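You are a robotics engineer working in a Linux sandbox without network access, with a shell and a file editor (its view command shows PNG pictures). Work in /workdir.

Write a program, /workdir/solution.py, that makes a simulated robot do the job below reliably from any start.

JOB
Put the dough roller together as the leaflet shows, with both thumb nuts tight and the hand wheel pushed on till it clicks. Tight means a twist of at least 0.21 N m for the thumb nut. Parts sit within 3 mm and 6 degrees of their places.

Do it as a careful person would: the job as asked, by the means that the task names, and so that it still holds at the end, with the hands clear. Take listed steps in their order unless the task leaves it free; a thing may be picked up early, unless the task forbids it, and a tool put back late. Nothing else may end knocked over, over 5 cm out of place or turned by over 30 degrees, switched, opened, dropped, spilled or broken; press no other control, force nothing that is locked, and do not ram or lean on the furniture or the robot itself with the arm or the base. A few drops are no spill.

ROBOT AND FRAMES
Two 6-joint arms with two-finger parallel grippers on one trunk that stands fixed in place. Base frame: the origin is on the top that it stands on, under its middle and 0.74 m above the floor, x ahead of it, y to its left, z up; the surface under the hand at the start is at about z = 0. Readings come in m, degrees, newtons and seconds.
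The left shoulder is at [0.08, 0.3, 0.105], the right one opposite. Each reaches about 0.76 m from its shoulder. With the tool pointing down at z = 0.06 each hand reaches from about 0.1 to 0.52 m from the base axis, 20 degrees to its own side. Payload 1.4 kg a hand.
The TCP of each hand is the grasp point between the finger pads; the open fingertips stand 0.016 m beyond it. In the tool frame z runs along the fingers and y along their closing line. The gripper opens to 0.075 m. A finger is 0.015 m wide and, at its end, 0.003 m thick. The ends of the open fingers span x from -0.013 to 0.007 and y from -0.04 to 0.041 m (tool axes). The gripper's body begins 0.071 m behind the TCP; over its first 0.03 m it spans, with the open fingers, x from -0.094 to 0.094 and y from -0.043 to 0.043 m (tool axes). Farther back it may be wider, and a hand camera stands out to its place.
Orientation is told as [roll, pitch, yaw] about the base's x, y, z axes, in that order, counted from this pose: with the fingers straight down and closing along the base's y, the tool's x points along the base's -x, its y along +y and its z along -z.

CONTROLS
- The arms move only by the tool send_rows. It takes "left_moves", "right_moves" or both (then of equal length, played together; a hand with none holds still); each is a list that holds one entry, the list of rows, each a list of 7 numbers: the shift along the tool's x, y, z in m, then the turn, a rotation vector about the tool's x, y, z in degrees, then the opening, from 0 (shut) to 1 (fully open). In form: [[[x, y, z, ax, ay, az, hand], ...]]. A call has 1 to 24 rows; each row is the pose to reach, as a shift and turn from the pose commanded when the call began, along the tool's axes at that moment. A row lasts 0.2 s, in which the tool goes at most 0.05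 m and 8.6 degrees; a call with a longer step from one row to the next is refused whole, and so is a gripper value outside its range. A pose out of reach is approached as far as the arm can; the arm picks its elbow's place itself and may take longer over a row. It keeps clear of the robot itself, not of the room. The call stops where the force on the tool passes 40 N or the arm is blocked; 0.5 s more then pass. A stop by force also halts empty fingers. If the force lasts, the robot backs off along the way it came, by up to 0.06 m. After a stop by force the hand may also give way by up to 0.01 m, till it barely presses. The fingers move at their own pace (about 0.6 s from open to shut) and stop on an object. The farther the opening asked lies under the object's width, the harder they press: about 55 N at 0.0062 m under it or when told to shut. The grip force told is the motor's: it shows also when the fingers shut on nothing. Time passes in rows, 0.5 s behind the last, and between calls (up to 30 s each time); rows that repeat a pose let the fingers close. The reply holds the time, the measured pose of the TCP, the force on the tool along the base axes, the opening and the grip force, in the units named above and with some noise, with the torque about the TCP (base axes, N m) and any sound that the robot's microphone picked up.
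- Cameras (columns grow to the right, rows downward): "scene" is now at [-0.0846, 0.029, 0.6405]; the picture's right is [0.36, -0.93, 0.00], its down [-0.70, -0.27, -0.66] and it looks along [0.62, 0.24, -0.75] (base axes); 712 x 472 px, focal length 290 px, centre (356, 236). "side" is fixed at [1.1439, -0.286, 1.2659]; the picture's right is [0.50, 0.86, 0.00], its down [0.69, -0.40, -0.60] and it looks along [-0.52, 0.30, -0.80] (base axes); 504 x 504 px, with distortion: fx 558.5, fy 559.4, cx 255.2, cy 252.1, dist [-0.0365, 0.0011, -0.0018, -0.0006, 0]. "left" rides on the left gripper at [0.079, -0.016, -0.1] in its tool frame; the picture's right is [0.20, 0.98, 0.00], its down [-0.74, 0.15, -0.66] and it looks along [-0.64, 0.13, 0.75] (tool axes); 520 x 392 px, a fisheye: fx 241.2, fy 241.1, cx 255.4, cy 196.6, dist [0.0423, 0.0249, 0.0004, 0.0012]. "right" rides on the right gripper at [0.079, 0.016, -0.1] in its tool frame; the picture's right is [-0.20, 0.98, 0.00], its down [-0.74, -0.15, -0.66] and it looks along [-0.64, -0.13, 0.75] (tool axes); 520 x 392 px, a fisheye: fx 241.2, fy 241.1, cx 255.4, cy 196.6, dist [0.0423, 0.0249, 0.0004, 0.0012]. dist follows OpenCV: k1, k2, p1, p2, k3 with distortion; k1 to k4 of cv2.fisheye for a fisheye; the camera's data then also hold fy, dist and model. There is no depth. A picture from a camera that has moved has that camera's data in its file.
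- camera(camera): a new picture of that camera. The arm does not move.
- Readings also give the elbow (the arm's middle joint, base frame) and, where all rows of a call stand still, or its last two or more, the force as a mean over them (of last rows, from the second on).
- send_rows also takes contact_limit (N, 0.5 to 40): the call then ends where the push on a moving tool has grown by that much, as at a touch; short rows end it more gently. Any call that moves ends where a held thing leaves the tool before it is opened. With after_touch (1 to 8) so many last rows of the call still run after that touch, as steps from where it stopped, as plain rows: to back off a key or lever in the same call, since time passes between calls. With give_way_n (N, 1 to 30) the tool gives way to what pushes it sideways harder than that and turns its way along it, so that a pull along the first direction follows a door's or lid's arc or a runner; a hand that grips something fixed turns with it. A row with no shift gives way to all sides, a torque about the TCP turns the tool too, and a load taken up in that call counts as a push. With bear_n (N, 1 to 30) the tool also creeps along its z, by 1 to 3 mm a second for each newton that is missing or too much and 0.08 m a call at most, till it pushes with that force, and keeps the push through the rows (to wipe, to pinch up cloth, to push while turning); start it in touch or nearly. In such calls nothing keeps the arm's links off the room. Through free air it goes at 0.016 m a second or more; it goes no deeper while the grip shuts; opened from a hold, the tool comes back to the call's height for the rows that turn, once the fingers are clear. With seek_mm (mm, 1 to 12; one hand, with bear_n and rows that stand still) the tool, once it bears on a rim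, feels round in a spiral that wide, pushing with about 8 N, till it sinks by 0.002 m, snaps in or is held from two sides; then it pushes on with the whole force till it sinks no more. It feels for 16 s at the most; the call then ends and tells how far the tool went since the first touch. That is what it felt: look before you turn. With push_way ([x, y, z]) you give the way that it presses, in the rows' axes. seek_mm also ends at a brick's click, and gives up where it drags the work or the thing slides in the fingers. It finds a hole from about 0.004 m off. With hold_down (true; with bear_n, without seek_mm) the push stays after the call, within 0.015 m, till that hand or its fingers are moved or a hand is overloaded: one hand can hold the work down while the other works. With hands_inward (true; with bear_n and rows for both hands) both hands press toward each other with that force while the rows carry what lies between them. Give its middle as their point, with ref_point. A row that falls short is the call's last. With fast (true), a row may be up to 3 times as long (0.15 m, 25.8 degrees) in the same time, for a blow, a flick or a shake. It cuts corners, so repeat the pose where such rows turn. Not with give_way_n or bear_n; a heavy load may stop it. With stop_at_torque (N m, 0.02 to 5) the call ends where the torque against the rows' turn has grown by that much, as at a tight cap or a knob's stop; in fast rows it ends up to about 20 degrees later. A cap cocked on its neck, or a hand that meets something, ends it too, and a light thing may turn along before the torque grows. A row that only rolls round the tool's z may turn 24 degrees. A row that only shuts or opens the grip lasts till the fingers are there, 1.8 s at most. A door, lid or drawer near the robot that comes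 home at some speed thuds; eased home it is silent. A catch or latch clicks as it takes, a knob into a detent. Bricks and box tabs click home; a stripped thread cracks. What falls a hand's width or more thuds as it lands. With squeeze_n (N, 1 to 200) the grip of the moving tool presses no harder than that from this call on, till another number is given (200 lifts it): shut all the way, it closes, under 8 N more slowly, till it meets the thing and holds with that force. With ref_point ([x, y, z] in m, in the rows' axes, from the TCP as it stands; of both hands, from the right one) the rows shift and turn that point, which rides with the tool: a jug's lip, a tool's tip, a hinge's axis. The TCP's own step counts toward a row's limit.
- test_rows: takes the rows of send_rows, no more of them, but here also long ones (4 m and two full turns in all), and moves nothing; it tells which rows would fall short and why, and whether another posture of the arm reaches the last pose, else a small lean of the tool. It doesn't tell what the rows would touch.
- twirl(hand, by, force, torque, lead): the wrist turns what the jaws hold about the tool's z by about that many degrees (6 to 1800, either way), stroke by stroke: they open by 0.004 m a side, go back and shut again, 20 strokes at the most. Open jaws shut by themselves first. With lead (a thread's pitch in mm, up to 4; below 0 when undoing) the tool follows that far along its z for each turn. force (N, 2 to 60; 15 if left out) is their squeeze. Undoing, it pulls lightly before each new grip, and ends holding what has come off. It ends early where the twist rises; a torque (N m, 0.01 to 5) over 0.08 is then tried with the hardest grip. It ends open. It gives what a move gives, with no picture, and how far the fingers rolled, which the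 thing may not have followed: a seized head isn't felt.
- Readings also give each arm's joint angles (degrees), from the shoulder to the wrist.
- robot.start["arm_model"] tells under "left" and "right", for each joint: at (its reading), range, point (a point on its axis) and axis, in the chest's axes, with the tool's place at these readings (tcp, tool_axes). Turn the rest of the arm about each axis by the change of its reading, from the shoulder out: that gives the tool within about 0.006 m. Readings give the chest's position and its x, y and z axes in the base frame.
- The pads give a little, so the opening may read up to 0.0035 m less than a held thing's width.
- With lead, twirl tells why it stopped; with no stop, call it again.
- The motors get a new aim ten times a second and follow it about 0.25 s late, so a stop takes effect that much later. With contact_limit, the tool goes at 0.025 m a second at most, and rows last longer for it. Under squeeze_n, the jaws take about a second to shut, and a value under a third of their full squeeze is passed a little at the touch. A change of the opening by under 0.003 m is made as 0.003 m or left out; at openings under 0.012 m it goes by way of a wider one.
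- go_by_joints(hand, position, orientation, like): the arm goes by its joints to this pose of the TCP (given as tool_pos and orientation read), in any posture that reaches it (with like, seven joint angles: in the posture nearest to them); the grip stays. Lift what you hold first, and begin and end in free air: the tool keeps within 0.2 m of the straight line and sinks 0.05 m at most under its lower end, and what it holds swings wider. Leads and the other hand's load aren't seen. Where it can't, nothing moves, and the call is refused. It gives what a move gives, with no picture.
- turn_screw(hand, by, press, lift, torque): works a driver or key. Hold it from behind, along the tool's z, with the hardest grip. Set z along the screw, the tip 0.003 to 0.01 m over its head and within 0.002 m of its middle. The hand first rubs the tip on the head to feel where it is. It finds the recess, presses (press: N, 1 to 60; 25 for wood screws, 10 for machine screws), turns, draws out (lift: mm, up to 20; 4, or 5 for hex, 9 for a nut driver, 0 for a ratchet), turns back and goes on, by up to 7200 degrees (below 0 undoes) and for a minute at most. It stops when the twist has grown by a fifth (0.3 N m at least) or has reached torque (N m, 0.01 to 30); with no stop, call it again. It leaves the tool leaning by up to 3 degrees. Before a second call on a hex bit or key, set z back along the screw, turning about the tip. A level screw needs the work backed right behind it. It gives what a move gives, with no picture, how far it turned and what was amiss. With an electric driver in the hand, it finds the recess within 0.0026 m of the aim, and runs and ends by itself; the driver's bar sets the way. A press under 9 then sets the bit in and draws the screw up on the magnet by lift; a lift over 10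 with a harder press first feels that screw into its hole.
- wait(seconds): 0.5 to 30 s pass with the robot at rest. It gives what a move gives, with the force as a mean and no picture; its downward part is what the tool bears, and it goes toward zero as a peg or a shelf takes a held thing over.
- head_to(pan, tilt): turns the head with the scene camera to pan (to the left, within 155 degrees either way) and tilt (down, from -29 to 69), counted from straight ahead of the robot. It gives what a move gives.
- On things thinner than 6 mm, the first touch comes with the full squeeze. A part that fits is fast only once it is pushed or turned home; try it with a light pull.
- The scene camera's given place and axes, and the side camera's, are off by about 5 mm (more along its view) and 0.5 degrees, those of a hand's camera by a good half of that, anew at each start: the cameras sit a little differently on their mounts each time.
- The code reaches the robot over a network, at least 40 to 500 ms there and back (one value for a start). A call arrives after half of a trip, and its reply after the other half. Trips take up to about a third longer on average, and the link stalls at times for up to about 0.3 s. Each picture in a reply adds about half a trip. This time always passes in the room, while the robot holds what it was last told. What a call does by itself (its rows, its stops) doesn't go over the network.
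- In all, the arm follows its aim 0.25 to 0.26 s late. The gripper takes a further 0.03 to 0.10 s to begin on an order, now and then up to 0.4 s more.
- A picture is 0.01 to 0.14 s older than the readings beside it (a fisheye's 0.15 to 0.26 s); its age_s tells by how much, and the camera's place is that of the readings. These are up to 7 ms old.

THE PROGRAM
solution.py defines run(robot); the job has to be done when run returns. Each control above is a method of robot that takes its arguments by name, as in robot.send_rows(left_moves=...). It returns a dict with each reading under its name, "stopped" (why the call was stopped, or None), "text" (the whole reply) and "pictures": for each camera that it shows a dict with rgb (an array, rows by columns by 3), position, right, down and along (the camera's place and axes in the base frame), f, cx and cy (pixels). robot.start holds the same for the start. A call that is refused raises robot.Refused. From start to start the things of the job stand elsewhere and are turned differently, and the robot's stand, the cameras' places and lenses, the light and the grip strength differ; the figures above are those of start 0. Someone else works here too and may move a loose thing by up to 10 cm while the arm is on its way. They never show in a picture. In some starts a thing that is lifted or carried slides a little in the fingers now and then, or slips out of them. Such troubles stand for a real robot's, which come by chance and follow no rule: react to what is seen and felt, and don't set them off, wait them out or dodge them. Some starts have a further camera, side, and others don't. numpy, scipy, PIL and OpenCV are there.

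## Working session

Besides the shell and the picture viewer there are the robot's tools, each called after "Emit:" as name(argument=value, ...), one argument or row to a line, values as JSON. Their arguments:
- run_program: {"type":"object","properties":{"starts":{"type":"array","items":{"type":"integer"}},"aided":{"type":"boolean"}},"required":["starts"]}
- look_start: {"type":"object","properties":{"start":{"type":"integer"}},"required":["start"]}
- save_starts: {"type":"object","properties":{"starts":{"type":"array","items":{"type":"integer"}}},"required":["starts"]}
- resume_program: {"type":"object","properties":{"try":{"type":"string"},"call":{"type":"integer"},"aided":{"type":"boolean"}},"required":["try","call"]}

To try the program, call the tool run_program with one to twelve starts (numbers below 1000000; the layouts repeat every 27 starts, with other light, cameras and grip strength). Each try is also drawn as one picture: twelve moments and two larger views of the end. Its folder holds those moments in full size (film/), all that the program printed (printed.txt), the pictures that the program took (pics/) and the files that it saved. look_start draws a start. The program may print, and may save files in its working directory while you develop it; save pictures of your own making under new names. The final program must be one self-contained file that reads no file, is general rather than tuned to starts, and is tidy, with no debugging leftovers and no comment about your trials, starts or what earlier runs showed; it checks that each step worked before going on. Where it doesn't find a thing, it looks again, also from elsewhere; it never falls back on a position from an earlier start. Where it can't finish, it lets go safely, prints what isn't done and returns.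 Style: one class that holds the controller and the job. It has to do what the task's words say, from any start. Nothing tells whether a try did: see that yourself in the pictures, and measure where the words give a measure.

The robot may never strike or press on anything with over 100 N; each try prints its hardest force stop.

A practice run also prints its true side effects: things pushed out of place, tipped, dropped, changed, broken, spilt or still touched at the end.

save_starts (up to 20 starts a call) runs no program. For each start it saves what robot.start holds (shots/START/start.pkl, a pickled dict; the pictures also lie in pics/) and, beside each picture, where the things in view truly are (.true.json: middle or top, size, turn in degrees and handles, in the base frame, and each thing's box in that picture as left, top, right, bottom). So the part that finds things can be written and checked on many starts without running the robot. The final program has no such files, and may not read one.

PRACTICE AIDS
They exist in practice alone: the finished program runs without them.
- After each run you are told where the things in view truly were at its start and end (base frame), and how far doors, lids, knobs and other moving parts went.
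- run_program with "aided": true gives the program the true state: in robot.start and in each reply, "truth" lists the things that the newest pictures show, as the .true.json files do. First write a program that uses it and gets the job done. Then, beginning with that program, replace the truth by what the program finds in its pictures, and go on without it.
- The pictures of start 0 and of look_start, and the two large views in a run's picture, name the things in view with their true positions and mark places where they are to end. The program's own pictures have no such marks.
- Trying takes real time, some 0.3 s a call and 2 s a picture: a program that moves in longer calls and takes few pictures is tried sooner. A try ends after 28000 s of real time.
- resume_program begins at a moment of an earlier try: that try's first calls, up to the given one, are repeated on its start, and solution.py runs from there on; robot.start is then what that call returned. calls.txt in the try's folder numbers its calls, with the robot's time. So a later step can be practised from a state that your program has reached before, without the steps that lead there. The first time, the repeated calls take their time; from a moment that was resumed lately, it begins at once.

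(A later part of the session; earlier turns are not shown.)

```bash
cd /workdir; cat src/g_job.py
```

```text
    # ------------------------------------------------------------ finding the parts

    def open_table(self, P, nearest=0.07):
        """Which places may hold a further loose part."""
        free = room_for(P[:, None] * [1, 1, 0] + 0.004 * Z, 0.0, self.obstacles()) > 0
        reach = np.min([norm((P - arm_base(arm.side))[:, :2], axis=1) for arm in self.arms], 0)
        for shape, T in self.fixtures:
            if shape is SHAPES["leaflet"]:
                free &= (apply(inv(T), P)[:, 0] < 0) | (np.abs(apply(inv(T), P)[:, 1]) > 0.212)
        return free & (reach > nearest) & (reach < 0.8)

    def free_places(self):
        return self.places[self.open_table(self.places, 0.18)]

    def forget(self, thing):
        self.things = [t for t in self.things if t is not thing]

    def lose(self, thing):
        """Forgets a part that may have fallen over."""
        self.forget(thing)
        self.upset.add(family_of(thing.kind))

    def distrust(self, thing):
        """Forgets a part that doesn't seem to be where it was seen."""
        self.forget(thing)
        self.mistaken.append((thing.kind, apply(thing.pose, SHAPES[thing.kind].centre)))

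    def missing(self, family):
        return sum(len(seats) for kind, seats in STEPS if kind in family) - sum(t.kind in family for t in self.things + self.fitted)

    def identify(self, view, kind, T):
        """Whether this kind or its look-alike stands at a pose, and which way round. The kind is None if the view doesn't tell."""
        family, across = family_of(kind), np.linspace(-1, 1, 21)[:, None, None]
        if len(family) == 1 or abs(T[2, 2]) < 0.7:
            return kind, T
        if family == ROLLERS:
            gear = 0.021 * (np.sin(across) * X + np.cos(across) * Z) + 0.1385 * Y
            ends = [read(view, T @ turn, gear) for turn in HALF_TURN]
            dark = [end.tints[BLACK] - end.colour[:, 0].mean() / 200 if end.seen else -0.3 for end in ends]
            if abs(dark[0] - dark[1]) < 0.15:
                return None, T
            T = T @ HALF_TURN[np.argmax(dark)]
            line = read(view, T, 0.013 * across * X + np.outer([-0.144, -0.148, -0.152], Y))
        else:
            T = T if T[2, 2] > 0 else T @ FLIPS[kind]
            line = read(view, T, 0.0095 * across * X + np.outer([-0.004, 0, 0.004], Y) + 0.02 * Z)
        colour, close = line.colour / (line.colour[:, 0].mean() + 25), norm((T - view.pose)[:3, 3]) < 0.25 and family != ROLLERS
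        striped = norm(np.ptp(colour, axis=0)) > 0.25 and norm(np.diff(colour, 2, axis=0), axis=1).max() > 0.08 * close
        wanted = [kind for kind in family if kind in ROLLERS and self.missing([kind]) > 0]
        return family[1 - striped] if line.seen else wanted[0] if len(wanted) == 1 else None, T

    def beside_frame(self, view):
        view = Record(**vars(view) | {"free": view.free.copy()})
        for solid in SHAPES["frame"].solids[1:]:
            hide(view, apply(inv(view.pose) @ self.frame, solid.mid + solid.half * CORNERS), 1)
        return view

    def sightings(self, view, family, centre, radius):
        """Where a view shows parts of a family: pose, quality, and whether the part has fallen over or onto something."""
        standing = spot(self.beside_frame(view), family[0], centre, radius, len(family) * 2 + 2, self.open_table)
        found = [(f.pose, f.quality, False) for f in standing if f.quality > 0.65 and f.colour > 0.5]
        if family in self.upset:
            stands = [(SHAPES[STANDS[t.kind]], t.pose) for t in self.things if t.kind in STANDS and t.home is None and not t.fallen]
            fallen = spot_fallen(view, family[0], centre, radius, self.obstacles() + stands, (self.built, self.frame))
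            found += [(f.pose, f.quality - 0.05, True) for f in fallen if f.quality > 0.7 and f.colour > 0.42]
            found.sort(key=lambda sighting: -sighting[1])
        return found

    def survey(self, view, centre=np.array([0.3, 0.1, 0]), radius=0.7):
        """Adds the loose parts that this view shows and that aren't known yet."""
        for family in FAMILIES:
            shape, unclear = SHAPES[family[0]], []
            for T, quality, fallen in self.sightings(view, family, centre, radius) if self.missing(family) > 0 else ():
                sight, middle = (view.pose - T)[:3, 3], apply(T, shape.centre)
                close = norm(sight) < 0.24 and unit(sight)[2] > 0.7
                plain = close or view.fisheye and quality > 0.77
                alike = [(SHAPES[t.kind], t.pose) for t in self.things + self.fitted if t.kind in family]
                core = middle + (0.35 if fallen or plain else 1) * (apply(T, shape.P[::10]) - middle)
                taken = room_for(core, 0.0, (alike if fallen else self.obstacles()) + unclear) < 0.002
                mistakes = sum(kind in family and norm(place - middle) < 0.025 for kind, place in self.mistaken)
                if self.missing(family) <= 0 or taken or mistakes >= (3 if plain else 1):
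                    continue
                kind, T = self.identify(view if fallen else self.beside_frame(view), family[0], T)
                if not kind and (family == ROLLERS or quality < 0.8):
                    unclear.append((shape, T))
                    continue
                kind, sure = kind or family[0], bool(kind) and (close or not fallen and kind not in BLOCKS)
                T = T if fallen else planar(*T[:2, 3], yaw_of(T)) @ RESTS[kind]
                self.things = [t for t in self.things if t.kind != kind or kind not in ROLLERS]
                self.things.append(Record(kind=kind, pose=T, fallen=fallen, home=None, sure=sure))

    def find_leaflet(self, view):
        if all(shape is not SHAPES["leaflet"] for shape, _ in self.fixtures):
            for found in spot(view, "leaflet", apply(self.frame, [0.15, 0.15, 0]), 0.15, 4):
                T = inv(self.frame) @ found.pose
                if found.quality > 0.63 and abs(yaw_of(T)) < 0.25 and T[0, 3] > 0.1:
                    self.fixtures.append((SHAPES["leaflet"], found.pose))
                    return

    def find_tins(self, view):
        for T in spot_tins(view, np.arange(0.15, 0.85, 0.008), np.arange(-0.75, -0.1, 0.008)):
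            if all(shape is not SHAPES["tin"] or norm((T - known)[:3, 3]) > 0.05 for shape, known in self.fixtures):
                self.fixtures.append((SHAPES["tin"], T))

    def search(self, kinds):
        """Looks about, with the head and then with the hands, till all loose parts of these kinds are known."""
        left, right = self.arms
        for pan, heading in ((-35, 145), (15, 145), (35, -80)):
            if self.missing(kinds) > 0:
                self.travel(right, rad([-130, 20, 62, 80, 0, 0]))
                self.travel(left, rad([heading, 45, 25, 80, 0, 0]))
                view = self.scene_view(self.look_round(pan, 55))
                self.find_leaflet(view)
                self.find_tins(view)
                self.survey(view)
        for arm, heading in ((left, -40), (right, 20), (left, 45), (right, 65), (left, -85), (left, 0), (left, 85), (right, -10)):
            if self.missing(kinds) > 0:
                self.travel(arm, self.parked(arm, heading * arm.side))
                self.survey(self.look(arm))

    def overviews(self, arm, P, floor, random):
        """Random postures that keep the hand above a height, and how well each shows each of these points."""
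        q = rad(random.uniform([-35, -30, 30, 20, -45, -110], [35, 50, 130, 84, 45, 110], (1200, 6)))
        q[:, 0] = np.clip(q[:, 0] + np.arctan2(*(P.mean(0) - arm_base(arm.side))[1::-1]), -2, 2)
        q = q[self.room(arm, q, FULL_OPENING, floor=-1) > MARGIN]
        q = q[self.tool(arm, q)[:, 2, 3] > floor]
        tools = self.tool(arm, q)
        far = norm((tools @ arm.mount)[:, None, :3, 3] - P, axis=-1)
        return q, ramp(np.transpose([self.outlook(arm, tools, point, None) for point in P]), 0, 0.8) * ramp(far, 0.6, 0.2)

    def hunt(self, thing):
        """Looks from above for a part that is no longer where it was, each time at what has been seen least."""
        random, centre = np.random.default_rng(len(self.mistaken)), thing.pose[:3, 3] * [1, 1, 0]
        P = centre + random.normal(size=(50, 3)) * np.outer(np.linspace(0.01, 0.1, 50), X + Y)
        P, unseen = P + np.outer(relief(P, self.obstacles()) + 0.012, Z), np.ones(len(P))
        floor = 0.225 if norm(centre - self.frame[:3, 3]) < 0.25 else 0.11
        ways = [(arm, q, seen) for arm in self.arms for q, seen in zip(*self.overviews(arm, P, floor, random))]
        family, views = family_of(thing.kind), []
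        while ways and len(views) < 5 and self.missing(family) > 0:
            arm, q, seen = max(ways, key=lambda way: way[2] @ unseen)
            ways = [way for way in ways if way[0] is not arm or norm(way[1] - q) > 0.6]
            unseen, arm.opening = unseen * (1 - 0.9 * seen), FULL_OPENING
            self.travel(arm, q)
            views.append(self.look(arm))
            self.sight_frame(arm, views[-1])
            self.survey(views[-1], centre, 0.25)
        if self.missing(family) > 0 and family not in self.upset:
            self.upset.add(family)
            for view in views:
                self.survey(view, centre, 0.25)

    def confirm(self, arm, thing):
        """Finds a loose part anew with a hand's camera; it may have been moved, or mistaken."""
        view, shape, level = self.look(arm), SHAPES[thing.kind], np.kron(np.eye(2), thing.pose[:3, :3].T)
        tilt = 0.04 / shape.extent.max()
        doubt = level @ variance(7, 7, 1, tilt, tilt, 5) @ level.T + thing.fallen * leeway(shape)
        if thing.fallen:
            self.sight_frame(arm, view)
        seen = self.sight(arm, view, shape, thing.pose, doubt, 0.65 if thing.kind in BLOCKS else 0.58)
        doubtful = thing.fallen and not thing.sure
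        if seen is None or doubtful and agreement(view, shape, inv(view.pose) @ seen[None], 0.002, True)[0] < 0.25:
            self.distrust(thing)
            return False
        thing.pose = seen
        if not thing.sure:
            kind, T = self.identify(view, thing.kind, seen)
            if kind:
                thing.kind, thing.pose, thing.sure = kind, T, True
        return True

    # ------------------------------------------------------------ planning

    def ease(self, arm, tools):
        """How well each tool pose suits the arm: 0 at best, less where it has failed, -inf if it can't be reached."""
        q = self.posture(arm, tools)
        slack = np.minimum(q - LOW, HIGH - q).min(-1)
        return np.where(slack > rad(2), -1.5 * ramp(slack, rad(11), rad(2)) ** 2 - 3 * likeness(tools, arm.failed), -np.inf)

    def merit(self, arm, tools, width, thing, grace=0.0):
        """The same, with the room round the hand."""
        merit = self.ease(arm, tools)
        able = np.isfinite(merit)
        if able.any():
            room = self.room(arm, self.posture(arm, tools[able]), np.broadcast_to(width, able.shape)[able], thing) + grace
            merit[able] += np.where(room > -TOUCH, -2 * ramp(room, 0.01, TOUCH) ** 2 - 3 * ramp(room, TOUCH, -TOUCH), -np.inf)
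        return merit

    def taking(self, arm, thing, how, T, skews=((0, 0),)):
        """For each grasp of a part that stands at T: its merit, the tool's pose in the part's frame, and the opening."""
        tips, shape, up, ways = shift(apply(how.grasps, TIP[None])[:, 0]), SHAPES[thing.kind], T[2, :3], []
        for skew, tilt in skews:
            tools = tips @ pose(rot(rad(skew) * up) @ rot(rad(tilt) * np.cross(up, how.grasps[:, :3, 1]))) @ inv(tips) @ how.grasps
            gape = np.minimum(how.width + 0.016 + 0.0004 * abs(skew), FULL_OPENING)
            merit = sum(self.merit(arm, shift(rise * Z) @ T @ tools, gape, thing) for rise in (0, HOVER)) / 2
            ways.append((merit - np.hypot(skew, 1.5 * tilt) / 15, tools, gape))
        merit, tools, gapes = map(np.array, zip(*ways))
        best, hand = (merit.argmax(0), np.arange(len(tips))), hand_balls(arm.side, how.width + 0.016)
        clash = room_for(apply(how.grasps, hand[..., :3]), hand[..., 3], [(shape, np.eye(4))]) < 0.004
        blind = ramp(self.outlook(arm, shift(HOVER * Z) @ T @ tools[best], apply(T, tips[0, :3, 3]), thing), 0.6, -1)
        return Record(merit=np.where(clash, -np.inf, merit.max(0) - 1.5 * blind), tools=tools[best], gapes=gapes[best])

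    def release(self, arm, thing, seats, grasps, width):
        """How far short of its seat a part has to be let go with these grasps, and the merit of that."""
        how = HANDLING[thing.kind]
        falls = np.arange(0, how.fall + 1e-6, 0.003)
        merit = np.array([self.merit(arm, self.frame @ shift(fall * how.way) @ seats @ grasps, width + 0.004, thing) - 25 * fall
                          for fall in falls])
        return falls[merit.argmax(0)], merit.max(0)

    def giving(self, arm, thing, seat):
        """For each grasp, the best way round to put the part in, and its merit."""
        how = HANDLING[thing.kind]
        seats = seat @ how.turns
        above = self.frame @ shift((how.above - 0.01) * how.way) @ seats[:, None] @ how.grasps
        cost = how.turn_cost[:, None] + 3 * ramp(self.posture(arm, above)[..., 2], rad(45), rad(25)) ** 2
        merit = self.ease(arm, above) - cost
        turn, grasp = np.nonzero(merit >= np.maximum(np.sort(merit, 0)[-min(4, len(seats))], -99))
        merit[:] = -np.inf
        if len(turn):
            merit[turn, grasp] = (self.merit(arm, above[turn, grasp], how.width[grasp], thing) - cost[turn, grasp]
                                  + self.release(arm, thing, seats[turn], how.grasps[grasp], how.width[grasp])[1])
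        stretch = max(norm((apply(self.frame, seat[:3, 3]) - arm_base(arm.side))[:2]) - 0.49, 0)
        return seats[merit.argmax(0)], merit.max(0) - how.cost - stretch * (50 if thing.kind == "nut" else 15)

    def moving(self, thing, righting):
        """A plan to lay a part down at a roomy place: as it lies, or a quarter turn nearer to upright."""
        how, lies, gives = TIPPING.get(thing.kind, HANDLING[thing.kind]), lie_of(thing), []
        if righting:
            lies = LIES[thing.kind][1:5] if thing.pose[2, 2] < -0.5 else LIES[thing.kind][0]
        P = self.free_places()
        room = room_for(P[:, None], 0.0, self.obstacles(thing), 0.12)
        for arm in self.arms:
            place = P[np.argmax(room - 0.4 * np.abs(norm(P - arm_base(arm.side), axis=1) - 0.3))]
            stops = (shift(place) @ HEADINGS[:, None] @ lies).reshape(-1, 4, 4)
            merit = self.merit(arm, stops[:, None] @ how.grasps, how.width + 0.016, thing)
            if righting:
                merit += merit[:, how.grasps[:, 2, 2] < -0.6].max(1, keepdims=True)
            gives.append((stops[merit.argmax(0)], merit.max(0) - how.cost / 4))
        return Record(**vars(self.plan(thing, how, gives)) | {"last": False})

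    def reach(self, thing):
        """The merit of the best grasp of a part."""
        how = HANDLING[thing.kind] if lie_of(thing)[2, 2] > 0.5 else TIPPING[thing.kind]
        return max((self.taking(arm, thing, how, thing.pose, how.skews).merit - how.cost / 4).max() for arm in self.arms)

    def clearing(self, thing, reach):
        """A plan to move away a neighbour that makes a part hard to reach, if there is one."""
        for other in sorted(self.things, key=lambda t: norm((t.pose - thing.pose)[:3, 3]))[1:4]:
            self.forget(other)
            gain = self.reach(thing) - max(reach, -6)
            self.things.append(other)
            if gain > 1 and other.kind not in STANDS:
                plan = self.moving(other, False)
                if plan.merit > max(reach, -6):
                    return plan

    def stops(self, thing, lies):
        """The poses in which a part can be laid on the table in one of these ways, and the room round each."""
        stops, P = (shift(self.free_places()[:, None]) @ lies).reshape(-1, 4, 4), SHAPES[thing.kind].P
        P = apply(stops, P[::len(P) // 40])
        room = np.minimum(room_for(P, 0.0, self.obstacles(thing), 0.04), room_at_bases(P, -0.025))
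        return stops[room > 0.025], room[room > 0.025]

    def plan(self, thing, how, gives):
        """The best way to take a part: straight to its goal, or first to a place on the table from where it can be."""
        takes = [self.taking(arm, thing, how, thing.pose) for arm in self.arms]
        if max((take.merit - how.cost / 4).max() for take in takes) < -1.5:
            takes = [self.taking(arm, thing, how, thing.pose, how.skews) for arm in self.arms]

        def choose(merits, bonus=0.0, stop=None):
            k, n = np.unravel_index(np.argmax(merits), np.shape(merits))
            return Record(merit=np.max(merits) + bonus, arm=self.arms[k], thing=thing, grasp=how.grasps[n], width=how.width[n],
                          tool=takes[k].tools[n], gape=takes[k].gapes[n], goal=gives[k][0][n] if stop is None else stop,
                          last=stop is None, reach=max((take.merit - how.cost / 4).max() for take in takes))

        best = choose([take.merit + give for take, (_, give) in zip(takes, gives)])
        if best.merit > max(give.max() for _, give in gives) - 1.5 or thing.kind == "wheel":
            return best
        headings = HEADINGS[:8] if how is HANDLING[thing.kind] and thing.kind in PERIODS else HEADINGS
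        stops, room = self.stops(thing, headings @ lie_of(thing))

        def rated(merits):
            return np.array([[self.ease(arm, stops @ how.grasps[n]) + merit[n] for n in np.argsort(-merit)[:12]]
                             for arm, merit in zip(self.arms, merits)]).max((0, 1))

        firsts, seconds = [take.merit - how.cost / 4 for take in takes], [give for _, give in gives]
        rough = rated(firsts) + rated(seconds) + 20 * room - norm(stops[:, :3, 3] - self.frame[:3, 3] + 0.15 * X, axis=1)
        for stop in stops[np.argsort(-rough)[:12 * np.isfinite(rough).any()]]:
            there = np.array([self.taking(arm, thing, how, stop).merit for arm in self.arms])
            plan = choose(there + firsts, (there + seconds).max() - 1.5, stop)
            best = plan if plan.merit > best.merit + 0.1 else best
        return best

    def slides(self, thing):
        """A part can be pushed by a side, and the bridge swung by an end. Gives the part's path, tool poses and the opening."""
        for face, slant in product(range(0, 360, 90), (0, 25, -25)):
            inward, way = turned(Z, [face, face + slant])[:, :3, 0]
            ray = 0.008 * Z - np.outer(np.arange(0, 0.15, 0.001), inward)
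            beside = ray[np.argmax(distance(SHAPES[thing.kind], apply(inv(lie_of(thing)), ray)) > 0.017)]
            tools = holds([1e3 * beside], range(0, 360, 30), (0, 20, 40), 0, (0, 20, -20))[0]
            yield shift(np.outer([0.02, 0.04, 0.065], way)), tools, NARROW
        for end, angle in product(HALF_TURN, (-10, 10)) if thing.kind == "bridge" else ():
            pivot = end @ shift(-CHEEK / 1e3 * Y)
            yield pivot @ turned(Z, angle * np.arange(1, 4)) @ inv(pivot), end @ BRIDGE_END, 0.04

    def shoves(self, thing):
        """Ways to slide a part to a better place: merit, arm, opening, and the tool's first and last pose in the part's frame."""
        lie = lie_of(thing)
        how, ground = HANDLING[thing.kind] if lie[2, 2] > 0.5 else TIPPING[thing.kind], thing.pose @ inv(lie)

        def worth(T):
            reach = min(norm(T[:3, 3] - arm_base(arm.side)) for arm in self.arms)
            return max(-4, *(self.taking(arm, thing, how, T).merit.max() for arm in self.arms)) - 20 * abs(reach - 0.35)

        present = worth(thing.pose)
        for path, grasps, gape in self.slides(thing):
            places = ground @ path @ lie
            P = apply(places, SHAPES[thing.kind].P[::10]) + 0.008 * thing.fallen * Z
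            if room_for(P, 0.0, self.obstacles(thing)).min() < 0.004:
                continue
            gain, slant = worth(places[-1]), np.abs(unit(path[-1, :2, 3])).min()
            tools = ground @ np.array([shift(HOVER * Z), np.eye(4), path[-1]])[:, None] @ grasps
            for arm in self.arms if gain > present else ():
                merit = self.merit(arm, tools, gape, thing).min(0) + 2 * (tools[1, :, :3, 2] @ -Z)
                yield merit.max() + gain - slant, arm, gape, *inv(thing.pose) @ tools[1:, merit.argmax()]
```

```bash
cd /workdir; cat src/h_work.py | head -420
```

```text
    # ------------------------------------------------------------ taking a part and putting it down

    def approach(self, arm, thing, tool):
        """Looks at a loose part once more from close by, and brings the tool to this pose in the part's frame."""
        if not self.travel(arm, self.posture(arm, shift(HOVER * Z) @ thing.pose @ tool)) or not self.confirm(arm, thing):
            return False
        target = thing.pose @ tool
        if not np.isfinite(self.merit(arm, target[None], arm.opening, thing, 0.002)[0]):
            return False
        for height, slack in ((0.02, 8), (0, 2)):
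            if self.glide(arm, shift(height * Z) @ target):
                self.trim(arm, shift(height * Z) @ target, TIP, variance(2.5, 2.5, slack, 1.5, 1.5, 2), 2)
        if norm(apply(self.tool(arm), TIP) - apply(target, TIP)) < 0.007:
            return True
        self.rise(arm, HOVER)
        return False

    def pick(self, plan):
        """Takes a part. False if the hand didn't get to it."""
        arm, thing = plan.arm, plan.thing
        arm.opening = plan.gape
        arm.failed.append(thing.pose @ plan.tool)
        if not self.approach(arm, thing, plan.tool):
            return False
        self.set_fingers(arm, 0)
        if abs(arm.width - plan.width) > GRIP_PLAY:
            self.set_fingers(arm, max(arm.width + 0.008, plan.gape))
            self.rise(arm, HOVER)
            self.lose(thing)
            return False
        if not thing.fallen:
            if thing.kind in STANDS and thing.home is None:
                self.fixtures.append((SHAPES[STANDS[thing.kind]], thing.pose))
            thing.home = thing.pose
        thing.grip = inv(plan.grasp @ twist(gap(np.eye(4), inv(thing.pose @ plan.tool) @ self.tool(arm)) * [1, 0, 1, 0, 1, 0]))
        arm.held, thing.width = thing, plan.width
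        self.rise(arm, HOVER)
        arm.failed.pop()
        return True

    def shove(self, thing, reach):
        """Slides a part that is hard to reach to a better place. False if that is harder still."""
        merit, arm, gape, start, end = max(self.shoves(thing), key=lambda way: way[0], default=[-np.inf] * 5)
        if merit <= reach - 1:
            return False
        arm.opening = gape
        arm.failed.append(thing.pose @ start)
        if self.approach(arm, thing, start):
            self.set_fingers(arm, NARROW)
            self.glide(arm, thing.pose @ end, 0.2, free=False)
            self.set_fingers(arm, gape)
            self.rise(arm, 0.06)
            self.forget(thing)
            thing.pose = thing.pose @ end @ inv(start)
        return True

    def let_go(self, arm, meant, way=Z):
        """Opens the fingers a little, turns the tool as it was meant to stand, and draws it off the part."""
        thing, arm.held = arm.held, None
        thing.pose, thing.fallen = self.tool(arm) @ thing.grip, True
        self.relax(arm)
        self.set_fingers(arm, thing.width + 0.007)
        if norm(gap(self.tool(arm), meant)[3:]) > rad(3):
            self.glide(arm, pose(meant[:3, :3], apply(self.tool(arm), TIP) + 0.002 * way) @ shift(-TIP), free=False)
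        self.rise(arm, 0.05, unit(way - meant[:3, 1] * (way @ meant[:3, 1])))

    def put_down(self, arm, place):
        """Sets the held part down at this place, or elsewhere on the table if there is none or it doesn't suit the arm."""
        thing, wanted = arm.held, [] if place is None else [place]
        places = np.array([*wanted, *self.stops(thing, HEADINGS @ lie_of(thing))[0]]).reshape(-1, 4, 4)
        merit = self.merit(arm, shift([[0 * Z], [0.04 * Z]]) @ places @ inv(thing.grip), thing.width + 0.007, thing, 0.005).min(0)
        merit[len(wanted):] -= 10 + 3 * norm((places[len(wanted):] - self.tool(arm))[:, :3, 3], axis=1)
        for place in places[np.argsort(-merit)[:min(3, np.isfinite(merit).sum())]]:
            if self.travel(arm, self.posture(arm, shift(0.03 * Z) @ place @ inv(thing.grip))):
                break
            arm.failed.append(place @ inv(thing.grip))
        else:
            raise RuntimeError(f"the {thing.kind} couldn't be put down")
        self.sight_held(arm, self.look(arm))
        tool = place @ inv(thing.grip)
        lowest = -min(0.008, room_below(self.balls(arm, self.posture(arm, tool), thing.width)) + 0.004)
        for height in (0.02, 0):
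            self.glide(arm, shift((lowest + height) * Z) @ tool, 0.2, free=height > 0)
        self.let_go(arm, self.tool(arm))
        thing.pose, thing.fallen = shift((thing.pose - place)[:3, 3] * [1, 1, 0]) @ place, False

    # ------------------------------------------------------------ putting a part in

    def tool_at(self, arm, seat, height):
        """Where the tool is when its part is that far from a seat."""
        return self.frame @ shift(height * HANDLING[arm.held.kind].way) @ seat @ inv(arm.held.grip)

    def offset(self, kind, seat, T):
        """How far a part at T (in the frame) is from a seat along its way in, and beside that way, at its worse end."""
        how = HANDLING[kind]
        d = apply(T, how.ends) - apply(seat, how.ends)
        return (d @ how.way).max(), norm(np.cross(d, how.way), axis=1).max()

    def held_offset(self, arm, seat):
        return self.offset(arm.held.kind, seat, inv(self.frame) @ self.tool(arm) @ arm.held.grip)

    def swung(self, arm, q, height):
        """A posture raised by the shoulder alone, which leaves all other joints where friction holds them."""
        return q + LIFT * height / (self.motion(arm, (self.tool(arm, q) @ arm.held.grip)[:3, 3], q)[2] @ LIFT)

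    def locate(self, arm):
        """Finds the held part and the frame in one picture. False if the frame isn't seen."""
        view = self.look(arm)
        self.sight_held(arm, view)
        return self.sight_frame(arm, view)

    def line_up(self, arm, seat, seen):
        """Brings the held part right before where it engages. The frame must show on the way, unless it has just been seen."""
        how = HANDLING[arm.held.kind]
        for _ in range(4):
            seen |= self.locate(arm)
            entry = self.posture(arm, self.tool_at(arm, seat, how.entry))
            if entry[2] < LOW[2] + 0.01 or np.abs(entry - np.clip(entry, LOW, HIGH)).max() > rad(1):
                return False
            hover = self.tool(arm, self.swung(arm, entry, 0.006)) if how.way[2] else self.tool_at(arm, seat, how.entry + 0.005)
            if self.held_offset(arm, seat)[0] > how.entry + 0.017:
                self.glide(arm, hover)
            elif not self.trim(arm, hover, arm.held.grip[:3, 3], how.tolerance):
                break
        return seen and self.held_offset(arm, seat)[1] < 0.009

    def wiggle(self, arm, seat, height):
        """Moves the held part round in a growing spiral, turning it to and fro, while it is pushed toward this height."""
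        how, grip = HANDLING[arm.held.kind], arm.held.grip
        angle = np.linspace(0, 8 * np.pi, 41)[:, None]
        size = np.minimum(0.3 + angle / 28, (8 * np.pi - angle) / 3)
        round_about = 0.0065 * size * (np.cos(angle) * X + np.sin(angle) * np.cross(how.way, X))
        parts = shift(round_about + height * how.way) @ seat @ pose(rot(rad(1.5) * size * np.sin(0.62 * angle) * Z))
        self.follow(arm, self.posture(arm, self.frame @ parts @ inv(grip)), free=False)

    def work_in(self, arm, seat, depth):
        """Whether the held part has come this near to its seat. If it hasn't, it is wiggled."""
        how = HANDLING[arm.held.kind]
        for wiggled in (False, True):
            self.locate(arm)
            height, beside = self.held_offset(arm, seat)
            engaged = height < depth and beside < 0.004 + 1.5 * how.vague
            if wiggled or engaged:
                return engaged
            self.wiggle(arm, seat, min(height, how.entry) - 0.009)

    def let_down(self, arm, seat):
        """Moves the held part in with a light push. False if it doesn't go in."""
        how = HANDLING[arm.held.kind]
        depth = how.entry - 0.014 - self.held_offset(arm, seat)[0]
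        if how.way[2]:
            self.follow(arm, [self.swung(arm, arm.q, depth)], 0.15, free=False)
        else:
            self.glide(arm, shift(depth * self.frame[:3, :3] @ how.way) @ self.tool(arm), 0.15, free=False)
        if not self.work_in(arm, seat, how.entry - 0.0035):
            return False
        fall = how.loose + self.release(arm, arm.held, seat[None], inv(arm.held.grip)[None], arm.held.width)[0][0]
        if how.loose or self.held_offset(arm, seat)[0] < fall + 0.002:
            return True
        self.glide(arm, self.tool_at(arm, seat, fall if fall else -0.005), 0.2, free=False)
        return self.work_in(arm, seat, 1.3 * fall + 0.005) or self.held_offset(arm, seat)[0] < how.entry - 0.015

    def put_in(self, arm, seat):
        """Puts the held part into its seat, or else back where it came from. True if it was let go in the seat."""
        how = HANDLING[arm.held.kind]
        if self.travel(arm, self.posture(arm, self.tool_at(arm, seat, how.above))):
            for across, along in ((0, 0), (-1, 0), (1, 0), (0, 1), (0, -1)):
                guess = shift(how.vague * (across * X + along * np.cross(how.way, X))) @ seat
                if not self.line_up(arm, guess, seen=bool(across or along)):
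                    break
                if self.let_down(arm, seat):
                    self.let_go(arm, self.tool_at(arm, seat, 0), Z if how.way[2] else -self.tool(arm)[:3, 2])
                    self.set_fingers(arm, FULL_OPENING)
                    return True
                self.glide(arm, self.tool_at(arm, seat, how.entry + 0.008))
            self.rise(arm, 0.03, self.frame[:3, :3] @ how.way)
        arm.failed.append(self.tool_at(arm, seat, how.above - 0.01))
        self.put_down(arm, arm.held.home)
        return False

    def inspect(self, arm, thing, seat, heights, enough=0.5):
        """Seeks a part at about these heights over its seat. Gives its pose in the frame, or None."""
        view = self.look(arm)
        self.sight_frame(arm, view)
        shape, way, others = SEATED[thing.kind], HANDLING[thing.kind].way, self.screens(arm, view, thing.pose)
        spread = variance(*(0.8 + 2.2 * np.abs(way @ seat[:3, :3])), 2, 2, 1)
        fits = [fit(view, shape, inv(view.pose) @ self.frame @ shift(h * way) @ seat, spread, others) for h in heights]
        found = max(fits, key=lambda f: f.quality + 0.1 * (f is fits[0]))
        enough = max(enough, showing_through(view, shape, found.pose, (self.built, self.frame)))
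        return inv(self.frame) @ view.pose @ found.pose if found.quality > enough and found.support > 15 else None

    def check(self, arm, thing, seat, enough):
        """Whether a part is seen well enough to rest where it should. If it sticks on its way there, it is pushed home."""
        how, T = HANDLING[thing.kind], None
        seat = planar(*seat[:2, 3], yaw_of(seat), seat[2, 3]) if how.way[2] else seat
        heights = np.arange(how.loose, how.entry + 0.006, 0.006)
        for count in range(4):
            T = self.inspect(self.look_at(thing) if count else arm, thing, seat, heights, enough)
            if T is None:
                continue
            thing.pose, (height, beside) = self.frame @ T, self.offset(thing.kind, seat, T)
            if height < how.loose + 0.004 and beside < 0.004:
                thing.pose = self.frame @ shift((T - seat)[:3, 3] * [1, 1, 0]) @ seat
                self.fitted.append(thing)
                self.forget(thing)
                return True
            if count in (1, 2) and beside < 0.004:
                shape, end = SHAPES[thing.kind], max(how.ends, key=lambda end: T[:3, :3] @ end @ how.way)
                face = 0.009 if thing.kind == "wheel" else (shape.centre + shape.extent)[2]
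                self.push(thing, apply(T, 0.55 * end) + face * how.way, [8, 14])
        if T is None:
            self.forget(thing)
        return False

    # ------------------------------------------------------------ the nuts and the wheel

    def stroke(self, arm, nut):
        """The longest clockwise run of grasps round a nut that the arm can follow."""
        best, score = [], -np.inf
        for lean in range(0, 51, 5):
            grasps = holds([NUT_RIM], np.arange(270, -270, -STROKE_STEP), [lean], 0)[0]
            tools = shift([[0 * Z], [0.012 * Z]]) @ nut.pose @ grasps
            fine = (self.ease(arm, tools) > -0.3).all(0)
            if fine.any():
                fine[fine] = (self.room(arm, self.posture(arm, tools[:, fine]), 0.046, nut) > TOUCH).all(0)
            for run in np.split(np.arange(len(fine)), np.flatnonzero(np.diff(fine)) + 1):
                run = run[max(len(run) - 25, 0) // 2:][:25]
                if fine[run[0]] and len(run) - lean / 8 > score:
                    best, score = grasps[run], len(run) - lean / 8
        return best

    def tighten(self, arm, path):
        """Turns a nut in small steps with the full grip, till it resists enough. Gives the twist that it took."""
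        self.set_fingers(arm, 0)
        twists = []
        for before, q in zip(path, path[1:]):
            self.play(arm, [self.rest(arm, q) + np.clip((q - before) / rad(0.05), -1, 1) * PLAY] * 2)
            twists.append(self.reply[arm.name + "_torque"][2] - WRIST_DRAG)
            if min(twists[-2:]) > TWIST or self.blocked:
                break
        return max(twists)

    def screw(self, nut, seat):
        """Runs a nut down stroke by stroke, with a light grip that slips once it is seated, and tightens it. Gives the twist."""
        self.begin_afresh()
        nut.pose = self.frame @ seat
        arm, grasps = max(((arm, self.stroke(arm, nut)) for arm in self.arms),
                          key=lambda way: len(way[1]) - 100 * norm((nut.pose[:3, 3] - arm_base(way[0].side))[:2]))
        if len(grasps) < 4:
            raise RuntimeError("there is no room to turn a nut")
        height, arm.opening = HANDLING["nut"].loose, 0.048
        self.travel(arm, self.posture(arm, nut.pose @ shift(0.04 * Z) @ grasps[0]))
        self.sight_frame(arm, self.look(arm))
        self.glide(arm, self.frame @ seat @ shift(height * Z) @ grasps[0])
        for _ in range(20 + 600 // len(grasps)):
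            T = self.inspect(arm, nut, seat, height + np.array([0, -0.002, 0.002]))
            before, height = height, height - 0.0003 if T is None else (T - seat)[2, 3]
            stud = self.frame @ seat @ shift((height - 0.001) * Z)
            self.trim(arm, stud @ grasps[0], TIP, variance(2, 2, 2.5, 2, 2, 5), 1)
            if height < 0.002 and before - height < 1e-5 * len(grasps) or height < -0.002:
                tools = stud @ turned(Z, np.arange(0, -STROKE_STEP * min(len(grasps) - 1, 8), -1.5)) @ grasps[0]
                twist = self.tighten(arm, self.posture(arm, tools))
            else:
                self.set_fingers(arm, 0.029)
                self.follow(arm, self.posture(arm, stud @ grasps[::-2][::-1]), free=False, relax=False)
                twist = 0
            self.relax(arm)
            self.set_fingers(arm, 0.048)
            if twist > TWIST:
                self.rise(arm, 0.05)
                return twist
            path = self.posture(arm, stud @ grasps[::2])
            self.follow(arm, path[np.abs(path - arm.q).max(1).argmin()::-1])
        raise RuntimeError("a nut didn't get tight")

    def press(self, arm, force):
        """Pushes with the fingertips for a moment, by laying the aim beyond them."""
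        bend = self.bend(arm, arm.q, force, apply(self.tool(arm), TIP))
        self.play(arm, [self.rest(arm, arm.q) + bend + np.clip(bend, -0.7 * PLAY, 0.7 * PLAY)] * 4, 0.3)
        self.play(arm, [self.rest(arm, arm.q)] * 2, 0.5)

    def push(self, thing, point, forces):
        """Pushes a part along its way in, with the fingertips on either side of a point (in the frame), till it clicks."""
        way, slants = HANDLING[thing.kind].way, range(-40, 41, 10)
        R = Rotation.from_euler("XYZ", list(product(slants, slants, range(0, 360, 30))), degrees=True).as_matrix()
        R = rot(np.cross(Z, way) * np.pi / 2) @ R @ DOWN
        tools = pose(R, point - R @ [0.001, 0, 0.016])
        merit = [np.min([self.merit(arm, self.frame @ shift(far * way) @ tools, 0.022, None) for far in (0.004, 0.05)], 0)
                 - 30 * (1 + R[:, :, 2] @ way) for arm in self.arms]
        if not np.isfinite(np.max(merit)):
            return
        k, n = np.unravel_index(np.argmax(merit), np.shape(merit))
        away, near, nearer, beyond = self.frame @ shift(np.outer([0.05, 0.03, 0.02, -0.005], way)) @ tools[n]
        arm = self.arms[k]
        arm.opening = 0.022
        arm.failed.append(beyond)
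        if self.travel(arm, self.posture(arm, away)):
            for tool in (near, nearer):
                self.sight_frame(arm, self.look(arm))
                self.glide(arm, tool)
                self.trim(arm, tool, TIP, variance(*(1.5 + 1.5 * np.abs(way)), 3, 3, 3))
            self.glide(arm, beyond, 0.15, free=False)
            for force in forces:
                if not self.snapped:
                    self.press(arm, -force * self.frame[:3, :3] @ way)
            self.rise(arm, 0.05, self.frame[:3, :3] @ way)

    def push_on(self, wheel, seat):
        """Pushes the wheel along its shaft till it clicks."""
        for _ in range(6):
            if not self.snapped:
                self.push(wheel, seat[:3, 3] - 0.009 * Y, range(8, 37, 4))
        if not self.snapped:
            raise RuntimeError("the wheel didn't click")

    # ------------------------------------------------------------ the job

    def find_frame(self, picture):
        view = self.scene_view(picture)
        for found in spot(view, "frame", np.array([0.38, 0.12]), 0.25, 2)[:1]:
            if found.quality > 0.65:
                self.frame = planar(*found.pose[:2, 3], wrap(yaw_of(found.pose), np.pi))
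                self.fixtures = [(SHAPES["frame"], self.frame), (SHAPES["mast"], np.eye(4))]

    def get_ready(self):
        """Finds the frame, learns where the hands and their cameras truly are, and seeks the parts."""
        pictures = self.robot.start["pictures"]
        self.find_frame(pictures["scene"])
        for pan in (0, 40, -30):
            if self.frame is None:
                self.find_frame(self.look_round(pan, 50))
        if self.frame is None:
            raise RuntimeError("the roller's frame wasn't found")
        for arm in self.arms:
            arm.mount = find_mount(view_of(pictures[arm.name]), arm.side, arm.width)
            self.sight_frame(arm, self.hand_view(arm, pictures[arm.name]))
            self.anchor(arm)
            self.follow(arm, self.route(arm, self.parked(arm, np.degrees(arm.q[0]) * arm.side)), pause=1)
        for arm, turn in product(self.arms, (-5, -20, 10, -35)):
            if not arm.calibrated:
                x, y, _ = self.frame[:3, 3] - arm_base(arm.side)
                self.travel(arm, self.parked(arm, np.degrees(np.arctan2(y, x)) * arm.side + turn))
                self.sight_frame(arm, self.look(arm))
        self.search([kind for kind, _ in STEPS])
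        on_table = [T[:2, 3] for shape, T in self.obstacles() if shape is not SHAPES["tin"]]
        on_table += [arm_base(arm.side)[:2] for arm in self.arms]
        self.places = PLACES[Delaunay(on_table).find_simplex(PLACES[:, :2]) >= 0]

    def on_frame(self, thing):
        return thing.fallen and (np.abs((inv(self.frame) @ thing.pose)[:2, 3]) < [0.14, 0.18]).all()

    def loose(self, kind):
        """The loose parts that will do as this kind, each in that kind's frame; those that lie best come first."""
        things = [t for t in self.things if t.kind == kind or {t.kind, kind} == set(BUSHES)]
        for thing in things:
            if thing.kind != kind or kind in ("block", "plate") and thing.pose[2, 2] < -0.5:
                thing.kind, thing.pose = kind, thing.pose @ FLIPS[kind]
        ranks = [round(t.pose[2, 2] - 0.3) + 3 * self.on_frame(t) for t in things]
        return [thing for thing, rank in zip(things, ranks) if rank == max(ranks)]

    def candidates(self, kind):
        """The parts to choose from. They are sought if none is known, and looked at from close by if in doubt."""
        searches = 0
        for _ in range(20):
            things = self.loose(kind)
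            upright = bool(things) and things[0].pose[2, 2] > 0.8
            doubtful = [t for t in (things if upright else self.things) if t.kind == kind and not t.sure]
            if doubtful:
                if not self.confirm(self.look_at(doubtful[0]), doubtful[0]):
                    self.hunt(doubtful[0])
            elif not upright and self.missing(family_of(kind)) > 0 and searches < 3:
                self.search(family_of(kind))
                searches += 1
                if searches == 2:
                    self.upset.add(family_of(kind))
                    self.mistaken = []
            else:
                break
        if not self.loose(kind):
            raise RuntimeError(f"no {kind} was found")
        return self.loose(kind)

    def choose(self, kind, seat):
        """The best next move toward getting a part into a seat."""
        things = self.candidates(kind)
        if things[0].pose[2, 2] > 0.8 or kind not in BLOCKS:
            gives = [self.giving(arm, things[0], seat) for arm in self.arms]
            plans = [self.plan(thing, HANDLING[kind], gives) for thing in things]
        else:
            plans = [self.moving(thing, True) for thing in things]
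        plan = max(plans, key=lambda plan: (plan.merit, plan.reach))
        return plan.reach < -2.5 and self.clearing(plan.thing, plan.reach) or plan

    def carry_out(self, plan):
        """True if the plan's part is in its seat afterwards."""
        arm, thing, up = plan.arm, plan.thing, plan.thing.pose[2, :3]
        hard = plan.reach < (-2.5 if thing.kind in ("plate", "bridge") else -4.5)
        if hard and thing.kind not in STANDS and thing.pose[2, 3] < 0.05 and self.shove(thing, plan.reach):
            return False
        if not np.isfinite(plan.merit):
            self.distrust(thing)
            return False
        if not self.pick(plan):
            return False
        if plan.last:
            return self.put_in(arm, plan.goal) and self.check(arm, thing, plan.goal, 0.55)
        self.put_down(arm, plan.goal)
        thing.sure = thing.pose[2, :3] @ up > 0.9
        return False

    def begin_afresh(self):
        self.snapped = False
        for arm in self.arms:
            arm.failed, arm.looked = [], []

    def recover(self, lost, seat):
        """Seeks a part that was lost. Gives it if it has fallen into its seat."""
        place = self.frame @ seat
        self.hunt(lost)
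```

```bash
cd /workdir; sed -n 415,480p src/h_work.py; cat src/e_hand.py
```

```text
            arm.failed, arm.looked = [], []

    def recover(self, lost, seat):
        """Seeks a part that was lost. Gives it if it has fallen into its seat."""
        place = self.frame @ seat
        self.hunt(lost)
        if self.missing(family_of(lost.kind)) > 0 and norm((lost.pose - place)[:2, 3]) < 0.05:
            lost.pose, lost.fallen = place, True
            self.things.append(lost)
        for thing in self.loose(lost.kind):
            over_seat = norm((thing.pose - place)[:2, 3]) < 0.006 and thing.pose[2, 2] > 0.95
            if over_seat and self.check(self.look_at(thing), thing, seat, 0.65):
                return thing

    def fit_part(self, kind, seat):
        """Gets a part of this kind into a seat, trying anew after whatever goes amiss."""
        self.begin_afresh()
        for _ in range(20):
            plan, known = self.choose(kind, seat), len(self.things)
            try:
                if self.carry_out(plan):
                    return plan.thing
            except InterruptedError:
                self.rise(plan.arm, 0.02)
            thing = len(self.things) < known and self.recover(plan.thing, seat)
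            if thing:
                return thing
        raise RuntimeError(f"the {kind} couldn't be put in")

    def withdraw(self):
        """Puts back what is still held, and takes the hands clear."""
        for arm in sorted(self.arms, key=lambda arm: not arm.held):
            with suppress(*TROUBLES, self.robot.Refused):
                if arm.held:
                    self.put_down(arm, arm.held.home)
            with suppress(*TROUBLES, self.robot.Refused):
                self.travel(arm, self.parked(arm))

    def work(self):
        undone, twists = [(kind, seat) for kind, seats in STEPS for seat in seats], []
        try:
            self.get_ready()
            while undone:
                kind, seat = undone[0]
                thing = self.fit_part(kind, seat)
                if kind == "nut":
                    twists.append(self.screw(thing, seat))
                elif kind == "wheel":
                    self.push_on(thing, seat)
                self.built = joined(self.built, SHAPES[kind], (inv(self.frame) @ thing.pose)[:3, 3])
                undone.pop(0)
            print(f"Done: all parts are seated, the nuts took {twists[0]:.2f} and {twists[1]:.2f} N m, and the wheel clicked.")
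        except (*TROUBLES, self.robot.Refused) as trouble:
            print(f"Stopped: {trouble}. Not done: {', '.join(kind for kind, _ in undone)}.")
        if self.frame is not None:
            self.withdraw()


def run(robot):
    Assembler(robot).work()
# ---------------------------------------------------------------- the hand's bulk, and ways to hold things

def hand_balls(side, width):
    """Rows of place (tool frame) and radius that fill the hand."""
    rows = [(x, y, -85.5, 14.5) for x, y in product(np.linspace(-80, -7, 6), np.linspace(-29, 29, 5))]
    for t in np.linspace(0, 1, 9):
        rows += [(-89 + 91 * t, y, -76, 5) for y in (-38, 38)] + [(x, -38 + 76 * t, -76, 5) for x in (-89, 2)]
    rows += [(-44, 0, z, 30) for z in (-120, -145)] + [(89, -18 * side, -112, 20)] + [(x, 0, -135, 14) for x in (0, 30, 60)]
    fingers = []
    for z, r in ((13.5, 2), (9, 2), (4.5, 2.2), (0, 2.4), (-6, 3), (-13, 3.8), (-22, 5.5), (-33, 8), (-46, 11), (-60, 12)):
        far = np.interp(-z, [-15.3, 2, 33, 58], [-6, -23, -58, -94])
        fingers += [(x, s * r, z, r) for x in np.linspace(7 - r, far + r, 6) for s in (-1, 1)]
    opening = np.vstack([np.zeros((len(rows), 4)), np.sign(fingers) * [0, 0.5, 0, 0]])
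    return np.array(rows + fingers) / 1e3 + np.multiply.outer(width, opening)


def link_balls(points, axes):
    """Balls along the upper arm, the forearm, the wrist and the motor that stands out from it."""
    balls, points = [], points + 0.078 * axes[..., 4:5, :] * (np.arange(6) == 5)[:, None]
    for first, radius, count in ((1, 0.045, 7), (2, 0.04, 8), (3, 0.04, 3), (4, 0.036, 3)):
        share = np.linspace(0, 1, count)[:, None]
        P = points[..., first, None, :] * (1 - share) + points[..., first + 1, None, :] * share
        balls.append(np.concatenate([P, 0 * P[..., :1] + radius], -1))
    return np.concatenate(balls, -2)


def room_for(P, radius, obstacles, enough=0.03):
    """The least distance of each set of balls from the obstacles, which are (shape, pose)."""
    radius, flat = np.broadcast_to(radius, P.shape[:-1]).ravel(), P.reshape(-1, 3).T.copy()
    room = np.full(len(radius), enough)
    for shape, T in obstacles:
        middle, half = apply(T, shape.centre), np.abs(T[:3, :3]) @ shape.extent + enough
        near = np.flatnonzero(flat[2] - radius < middle[2] + half[2])
        for k in (0, 1):
            near = near[np.abs(flat[k, near] - middle[k]) - radius[near] < half[k]]
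        if len(near):
            room[near] = np.minimum(room[near], distance(shape, apply(inv(T), flat[:, near].T)) - radius[near])
    return room.reshape(P.shape[:-1]).min(-1)


def room_below(balls):
    """How high each set of balls is over the table, allowing for the corners that balls round off."""
    return (balls[..., 2] - 1.25 * balls[..., 3]).min(-1)


def room_at_bases(P, radius):
    """The least distance of each set of balls from the space that the robot keeps free round its arms' feet.

    The robot stops short of that space by itself, so a little way into it counts for less."""
    P = np.abs(np.stack([P[..., 0], np.abs(P[..., 1]), P[..., 2]], -1) - arm_base(1))
    foot, column = (norm(np.maximum(P - core, 0), axis=-1) for core in ([0.017, 0.091, 0.039], [0, 0, 0.13]))
    room = (np.minimum(foot - 0.036, column - 0.07) - radius).min(-1)
    return room + 0.8 * np.clip(-room, 0, 0.007)


TIP = np.array([0.001, 0, 0.012])


def holds(points, headings, leans, best_lean=None, tilts=(0,), tip=TIP):
    """Tool poses in a part's frame with the fingertips at these points (mm), and how awkward each is."""
    rows = np.array([(*p, h, lean, t) for p, h, lean, t in product(points, headings, leans, tilts)])
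    R = Rotation.from_euler("ZXY", rows[:, [3, 5, 4]] * [1, 1, -1], degrees=True).as_matrix() @ DOWN
    slant = 0 if best_lean is None else rows[:, 4] - best_lean
    return pose(R, rows[:, :3] / 1e3 - R @ tip), (slant / 50) ** 2 + (rows[:, 5] / 40) ** 2 + (rows[:, 1] / 45) ** 2


def handling(grasps, width, entry, turns, above=None, fall=0, loose=0, span=0, way=Z, mass=0.0, turn_cost=0.0,
             skews=(0,), tilts=(0,), tolerance=(0.6, 0.6, 2.5, 2, 2, 1.5), slip=(2.5, 1, 2.5, 1.5, 4, 1.5), vague=1.6):
    """How a kind of part is held (`width`) and where it begins to engage (`entry`, along `way` from its seat).

    `turns` are the ways round in which it may go in, `fall` is how far it may slide home by itself, and `loose`
    how far from home it then stays. It engages `span` to either side of its middle. In a tight place the fingers
    may come askew or tilted, since they right the part as they close. `slip` is how far it may shift in the fingers,
    and `vague` how far its sighted place may be off."""
    return Record(grasps=grasps[0], cost=grasps[1], width=(width + np.zeros(len(grasps[0]))) / 1e3, mass=mass,
                  entry=entry / 1e3, above=(above or entry + 28) / 1e3, fall=fall / 1e3, loose=loose / 1e3, way=way,
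                  ends=np.outer([-span, span], Y) / 1e3, turns=turns, turn_cost=turn_cost + np.zeros(len(turns)),
                  skews=list(product(skews, tilts)), tolerance=variance(*tolerance), slip=variance(*slip), vague=vague / 1e3)


def or_else(usual, spare):
    return np.concatenate([usual[0], spare[0]]), np.r_[usual[1], spare[1] + 4]


def block_holds(height, leans, best_lean=10):
    """Grasps across a block's width, or else along one of its flanges; and their widths."""
    grasps = or_else(holds([(0, 0, height)], (0, 180), leans, best_lean),
                     holds([(0, -9, height), (0, 9, height)], (90, 270), leans, best_lean))
    return grasps, np.abs(grasps[0][:, :2, 1]) @ [40.8, 25.4]


LEANS, HALF_TURN = range(-45, 51, 5), turned(Z, [0, 180])
NUT_RIM = (0, 0, 12)
LOWER_AXIS = SLOT_FLOOR + BRASS_HEIGHT
UPPER_AXIS = LOWER_AXIS + BLUE_HEIGHT - 0.2
BLOCK = dict(turns=HALF_TURN, skews=(0, 15, -15, 30, -30), tilts=(0, 10, -10, 20, -20))
ROLLER = dict(grasps=holds([(0, 0, 0)], (-90, 90), LEANS, -15, range(-30, 31, 10), 0 * TIP), width=44, entry=9, span=CHEEK,
              mass=0.68, turns=turned(Y, range(-40, 41, 10)), turn_cost=(np.arange(-40, 41, 10) / 35) ** 2,
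              tolerance=(0.8, 0.8, 2.5, 0.7, 6, 0.5))
HANDLING = {
    "bearing": handling(*block_holds(11, LEANS), entry=POST_TOP - SLOT_FLOOR, fall=45, mass=0.13, **BLOCK),
    "block": handling(*block_holds(30, LEANS), entry=POST_TOP - LOWER_AXIS, fall=20, mass=0.04, **BLOCK),
    "cap": handling(*block_holds(16, LEANS), entry=POST_TOP - UPPER_AXIS, fall=15, mass=0.13, **BLOCK),
    "drive roller": handling(above=POST_TOP - LOWER_AXIS + 20, **ROLLER),
    "upper roller": handling(above=POST_TOP - UPPER_AXIS + 25, **ROLLER),
    "bridge": handling(holds([(0, y, 13) for y in (0, 25, -25, 55, -55)], (-90, 90), LEANS, -15), 22, STUD_TOP - POST_TOP,
                       (turned(Y, [0, -4, -8])[:, None] @ HALF_TURN).reshape(-1, 4, 4), fall=6, span=CHEEK, mass=0.27,
                       turn_cost=np.repeat([0, 1.5, 4], 2), skews=(0, 15, -15, 30, -30), tolerance=(0.4, 0.4, 2, 0.7, 2, 0.2)),
    "nut": handling(holds([NUT_RIM], range(0, 360, 20), range(0, 57, 4), 20), 31, STUD_TOP - NUT_SEAT,
                    turned(Z, range(0, 360, 20)), loose=7.5, tilts=(0, 15, -15), vague=3.6),
    "plate": handling(holds([(0, y, 7) for y in (0, 20, -20, 45, -45, 70, -70)], (-90, 90), LEANS, -15), 55,
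                      REST_PIN_TOP - REST_TOP, (turned(Y, [0, 5, -2.5, -5])[:, None] @ HALF_TURN).reshape(-1, 4, 4), above=29, fall=9,
                      span=PLATE_Y, mass=0.08, turn_cost=np.repeat([0, 0.3, 0.1, 0.3], 2), skews=(0, 8, -8, 15, -15),
                      tilts=(0, 10, -10), tolerance=(0.5, 0.5, 2, 1, 2, 0.3)),
    "wheel": handling(or_else(holds([(-29, 0, 5)], (0,), range(10, 61, 5), 25),
                              holds([(0, -26, 29)], (-90, 90), LEANS, 0, (0, 20, -20))),
                      16, 18, turned(Y, range(-40, 41, 10)), way=-Y, mass=0.19, slip=(4, 0.5, 4, 0.5, 4, 0.5), vague=3.3),
}

# Where and which way round a part may be laid on the table, and from where a hand may look at a place.
PLACES = np.array(list(product(np.arange(0.12, 0.5, 0.04), np.arange(-0.3, 0.7, 0.04), [0])))
HEADINGS = turned(Z, np.arange(16) * 22.5)
VANTAGES = holds([(x, y, z) for x, y in ((0, 0), (-50, 0), (0, 50), (0, -50), (50, 0)) for z in (55, 85, 120)],
                 range(0, 360, 30), (-20, 0, 20, 40), 0, (0, 25, -25, 45, -45))[0]

# Ways to hold a block that has to be tipped over: from all round.
TIPPING = {kind: handling(*block_holds(1e3 * SHAPES[kind].centre[2], range(-180, 180, 9), None), 0, [],
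                          skews=(0, 15, -15), tilts=(0, 20, -20)) for kind in BLOCKS}

# Ways to hold the bridge by its end, to swing it round on the table.
BRIDGE_END = np.concatenate([holds([(x, CHEEK, 6)], [heading], range(0, 46, 5))[0] for x, heading in ((-27, 0), (27, 180))])

# Look-alikes are sought together, and large things first.
ROLLERS, BUSHES = ("drive roller", "upper roller"), ("bearing", "cap")
STANDS = {"drive roller": "cradle", "upper roller": "cradle", "wheel": "stand"}
FAMILIES = [ROLLERS, ("wheel",), ("plate",), ("bridge",), ("block",), BUSHES, ("nut",)]


def lie_of(thing):
    """The way of resting on the table that is nearest to how a thing lies."""
    return max(LIES[thing.kind], key=lambda lie: lie[2, :3] @ thing.pose[2, :3])


def family_of(kind):
    return next(family for family in FAMILIES if kind in family)


# The leaflet's steps: a kind of part, and its seats in the frame.
STEPS = [(kind, [shift(np.array(seat) / 1e3) for seat in seats]) for kind, seats in (
    ("bearing", [(0, s * CHEEK, SLOT_FLOOR) for s in (1, -1)]),
    ("drive roller", [(0, 0, LOWER_AXIS)]),
    ("block", [(0, s * CHEEK, LOWER_AXIS) for s in (1, -1)]),
    ("upper roller", [(0, 0, UPPER_AXIS)]),
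    ("cap", [(0, s * CHEEK, UPPER_AXIS) for s in (1, -1)]),
    ("bridge", [(0, 0, POST_TOP)]),
    ("nut", [(STUD, s * CHEEK, NUT_SEAT) for s in (1, -1)]),
    ("plate", [(s * PLATE_X, 0, REST_TOP) for s in (1, -1)]),
    ("wheel", [(0, -147, LOWER_AXIS)]))]
```

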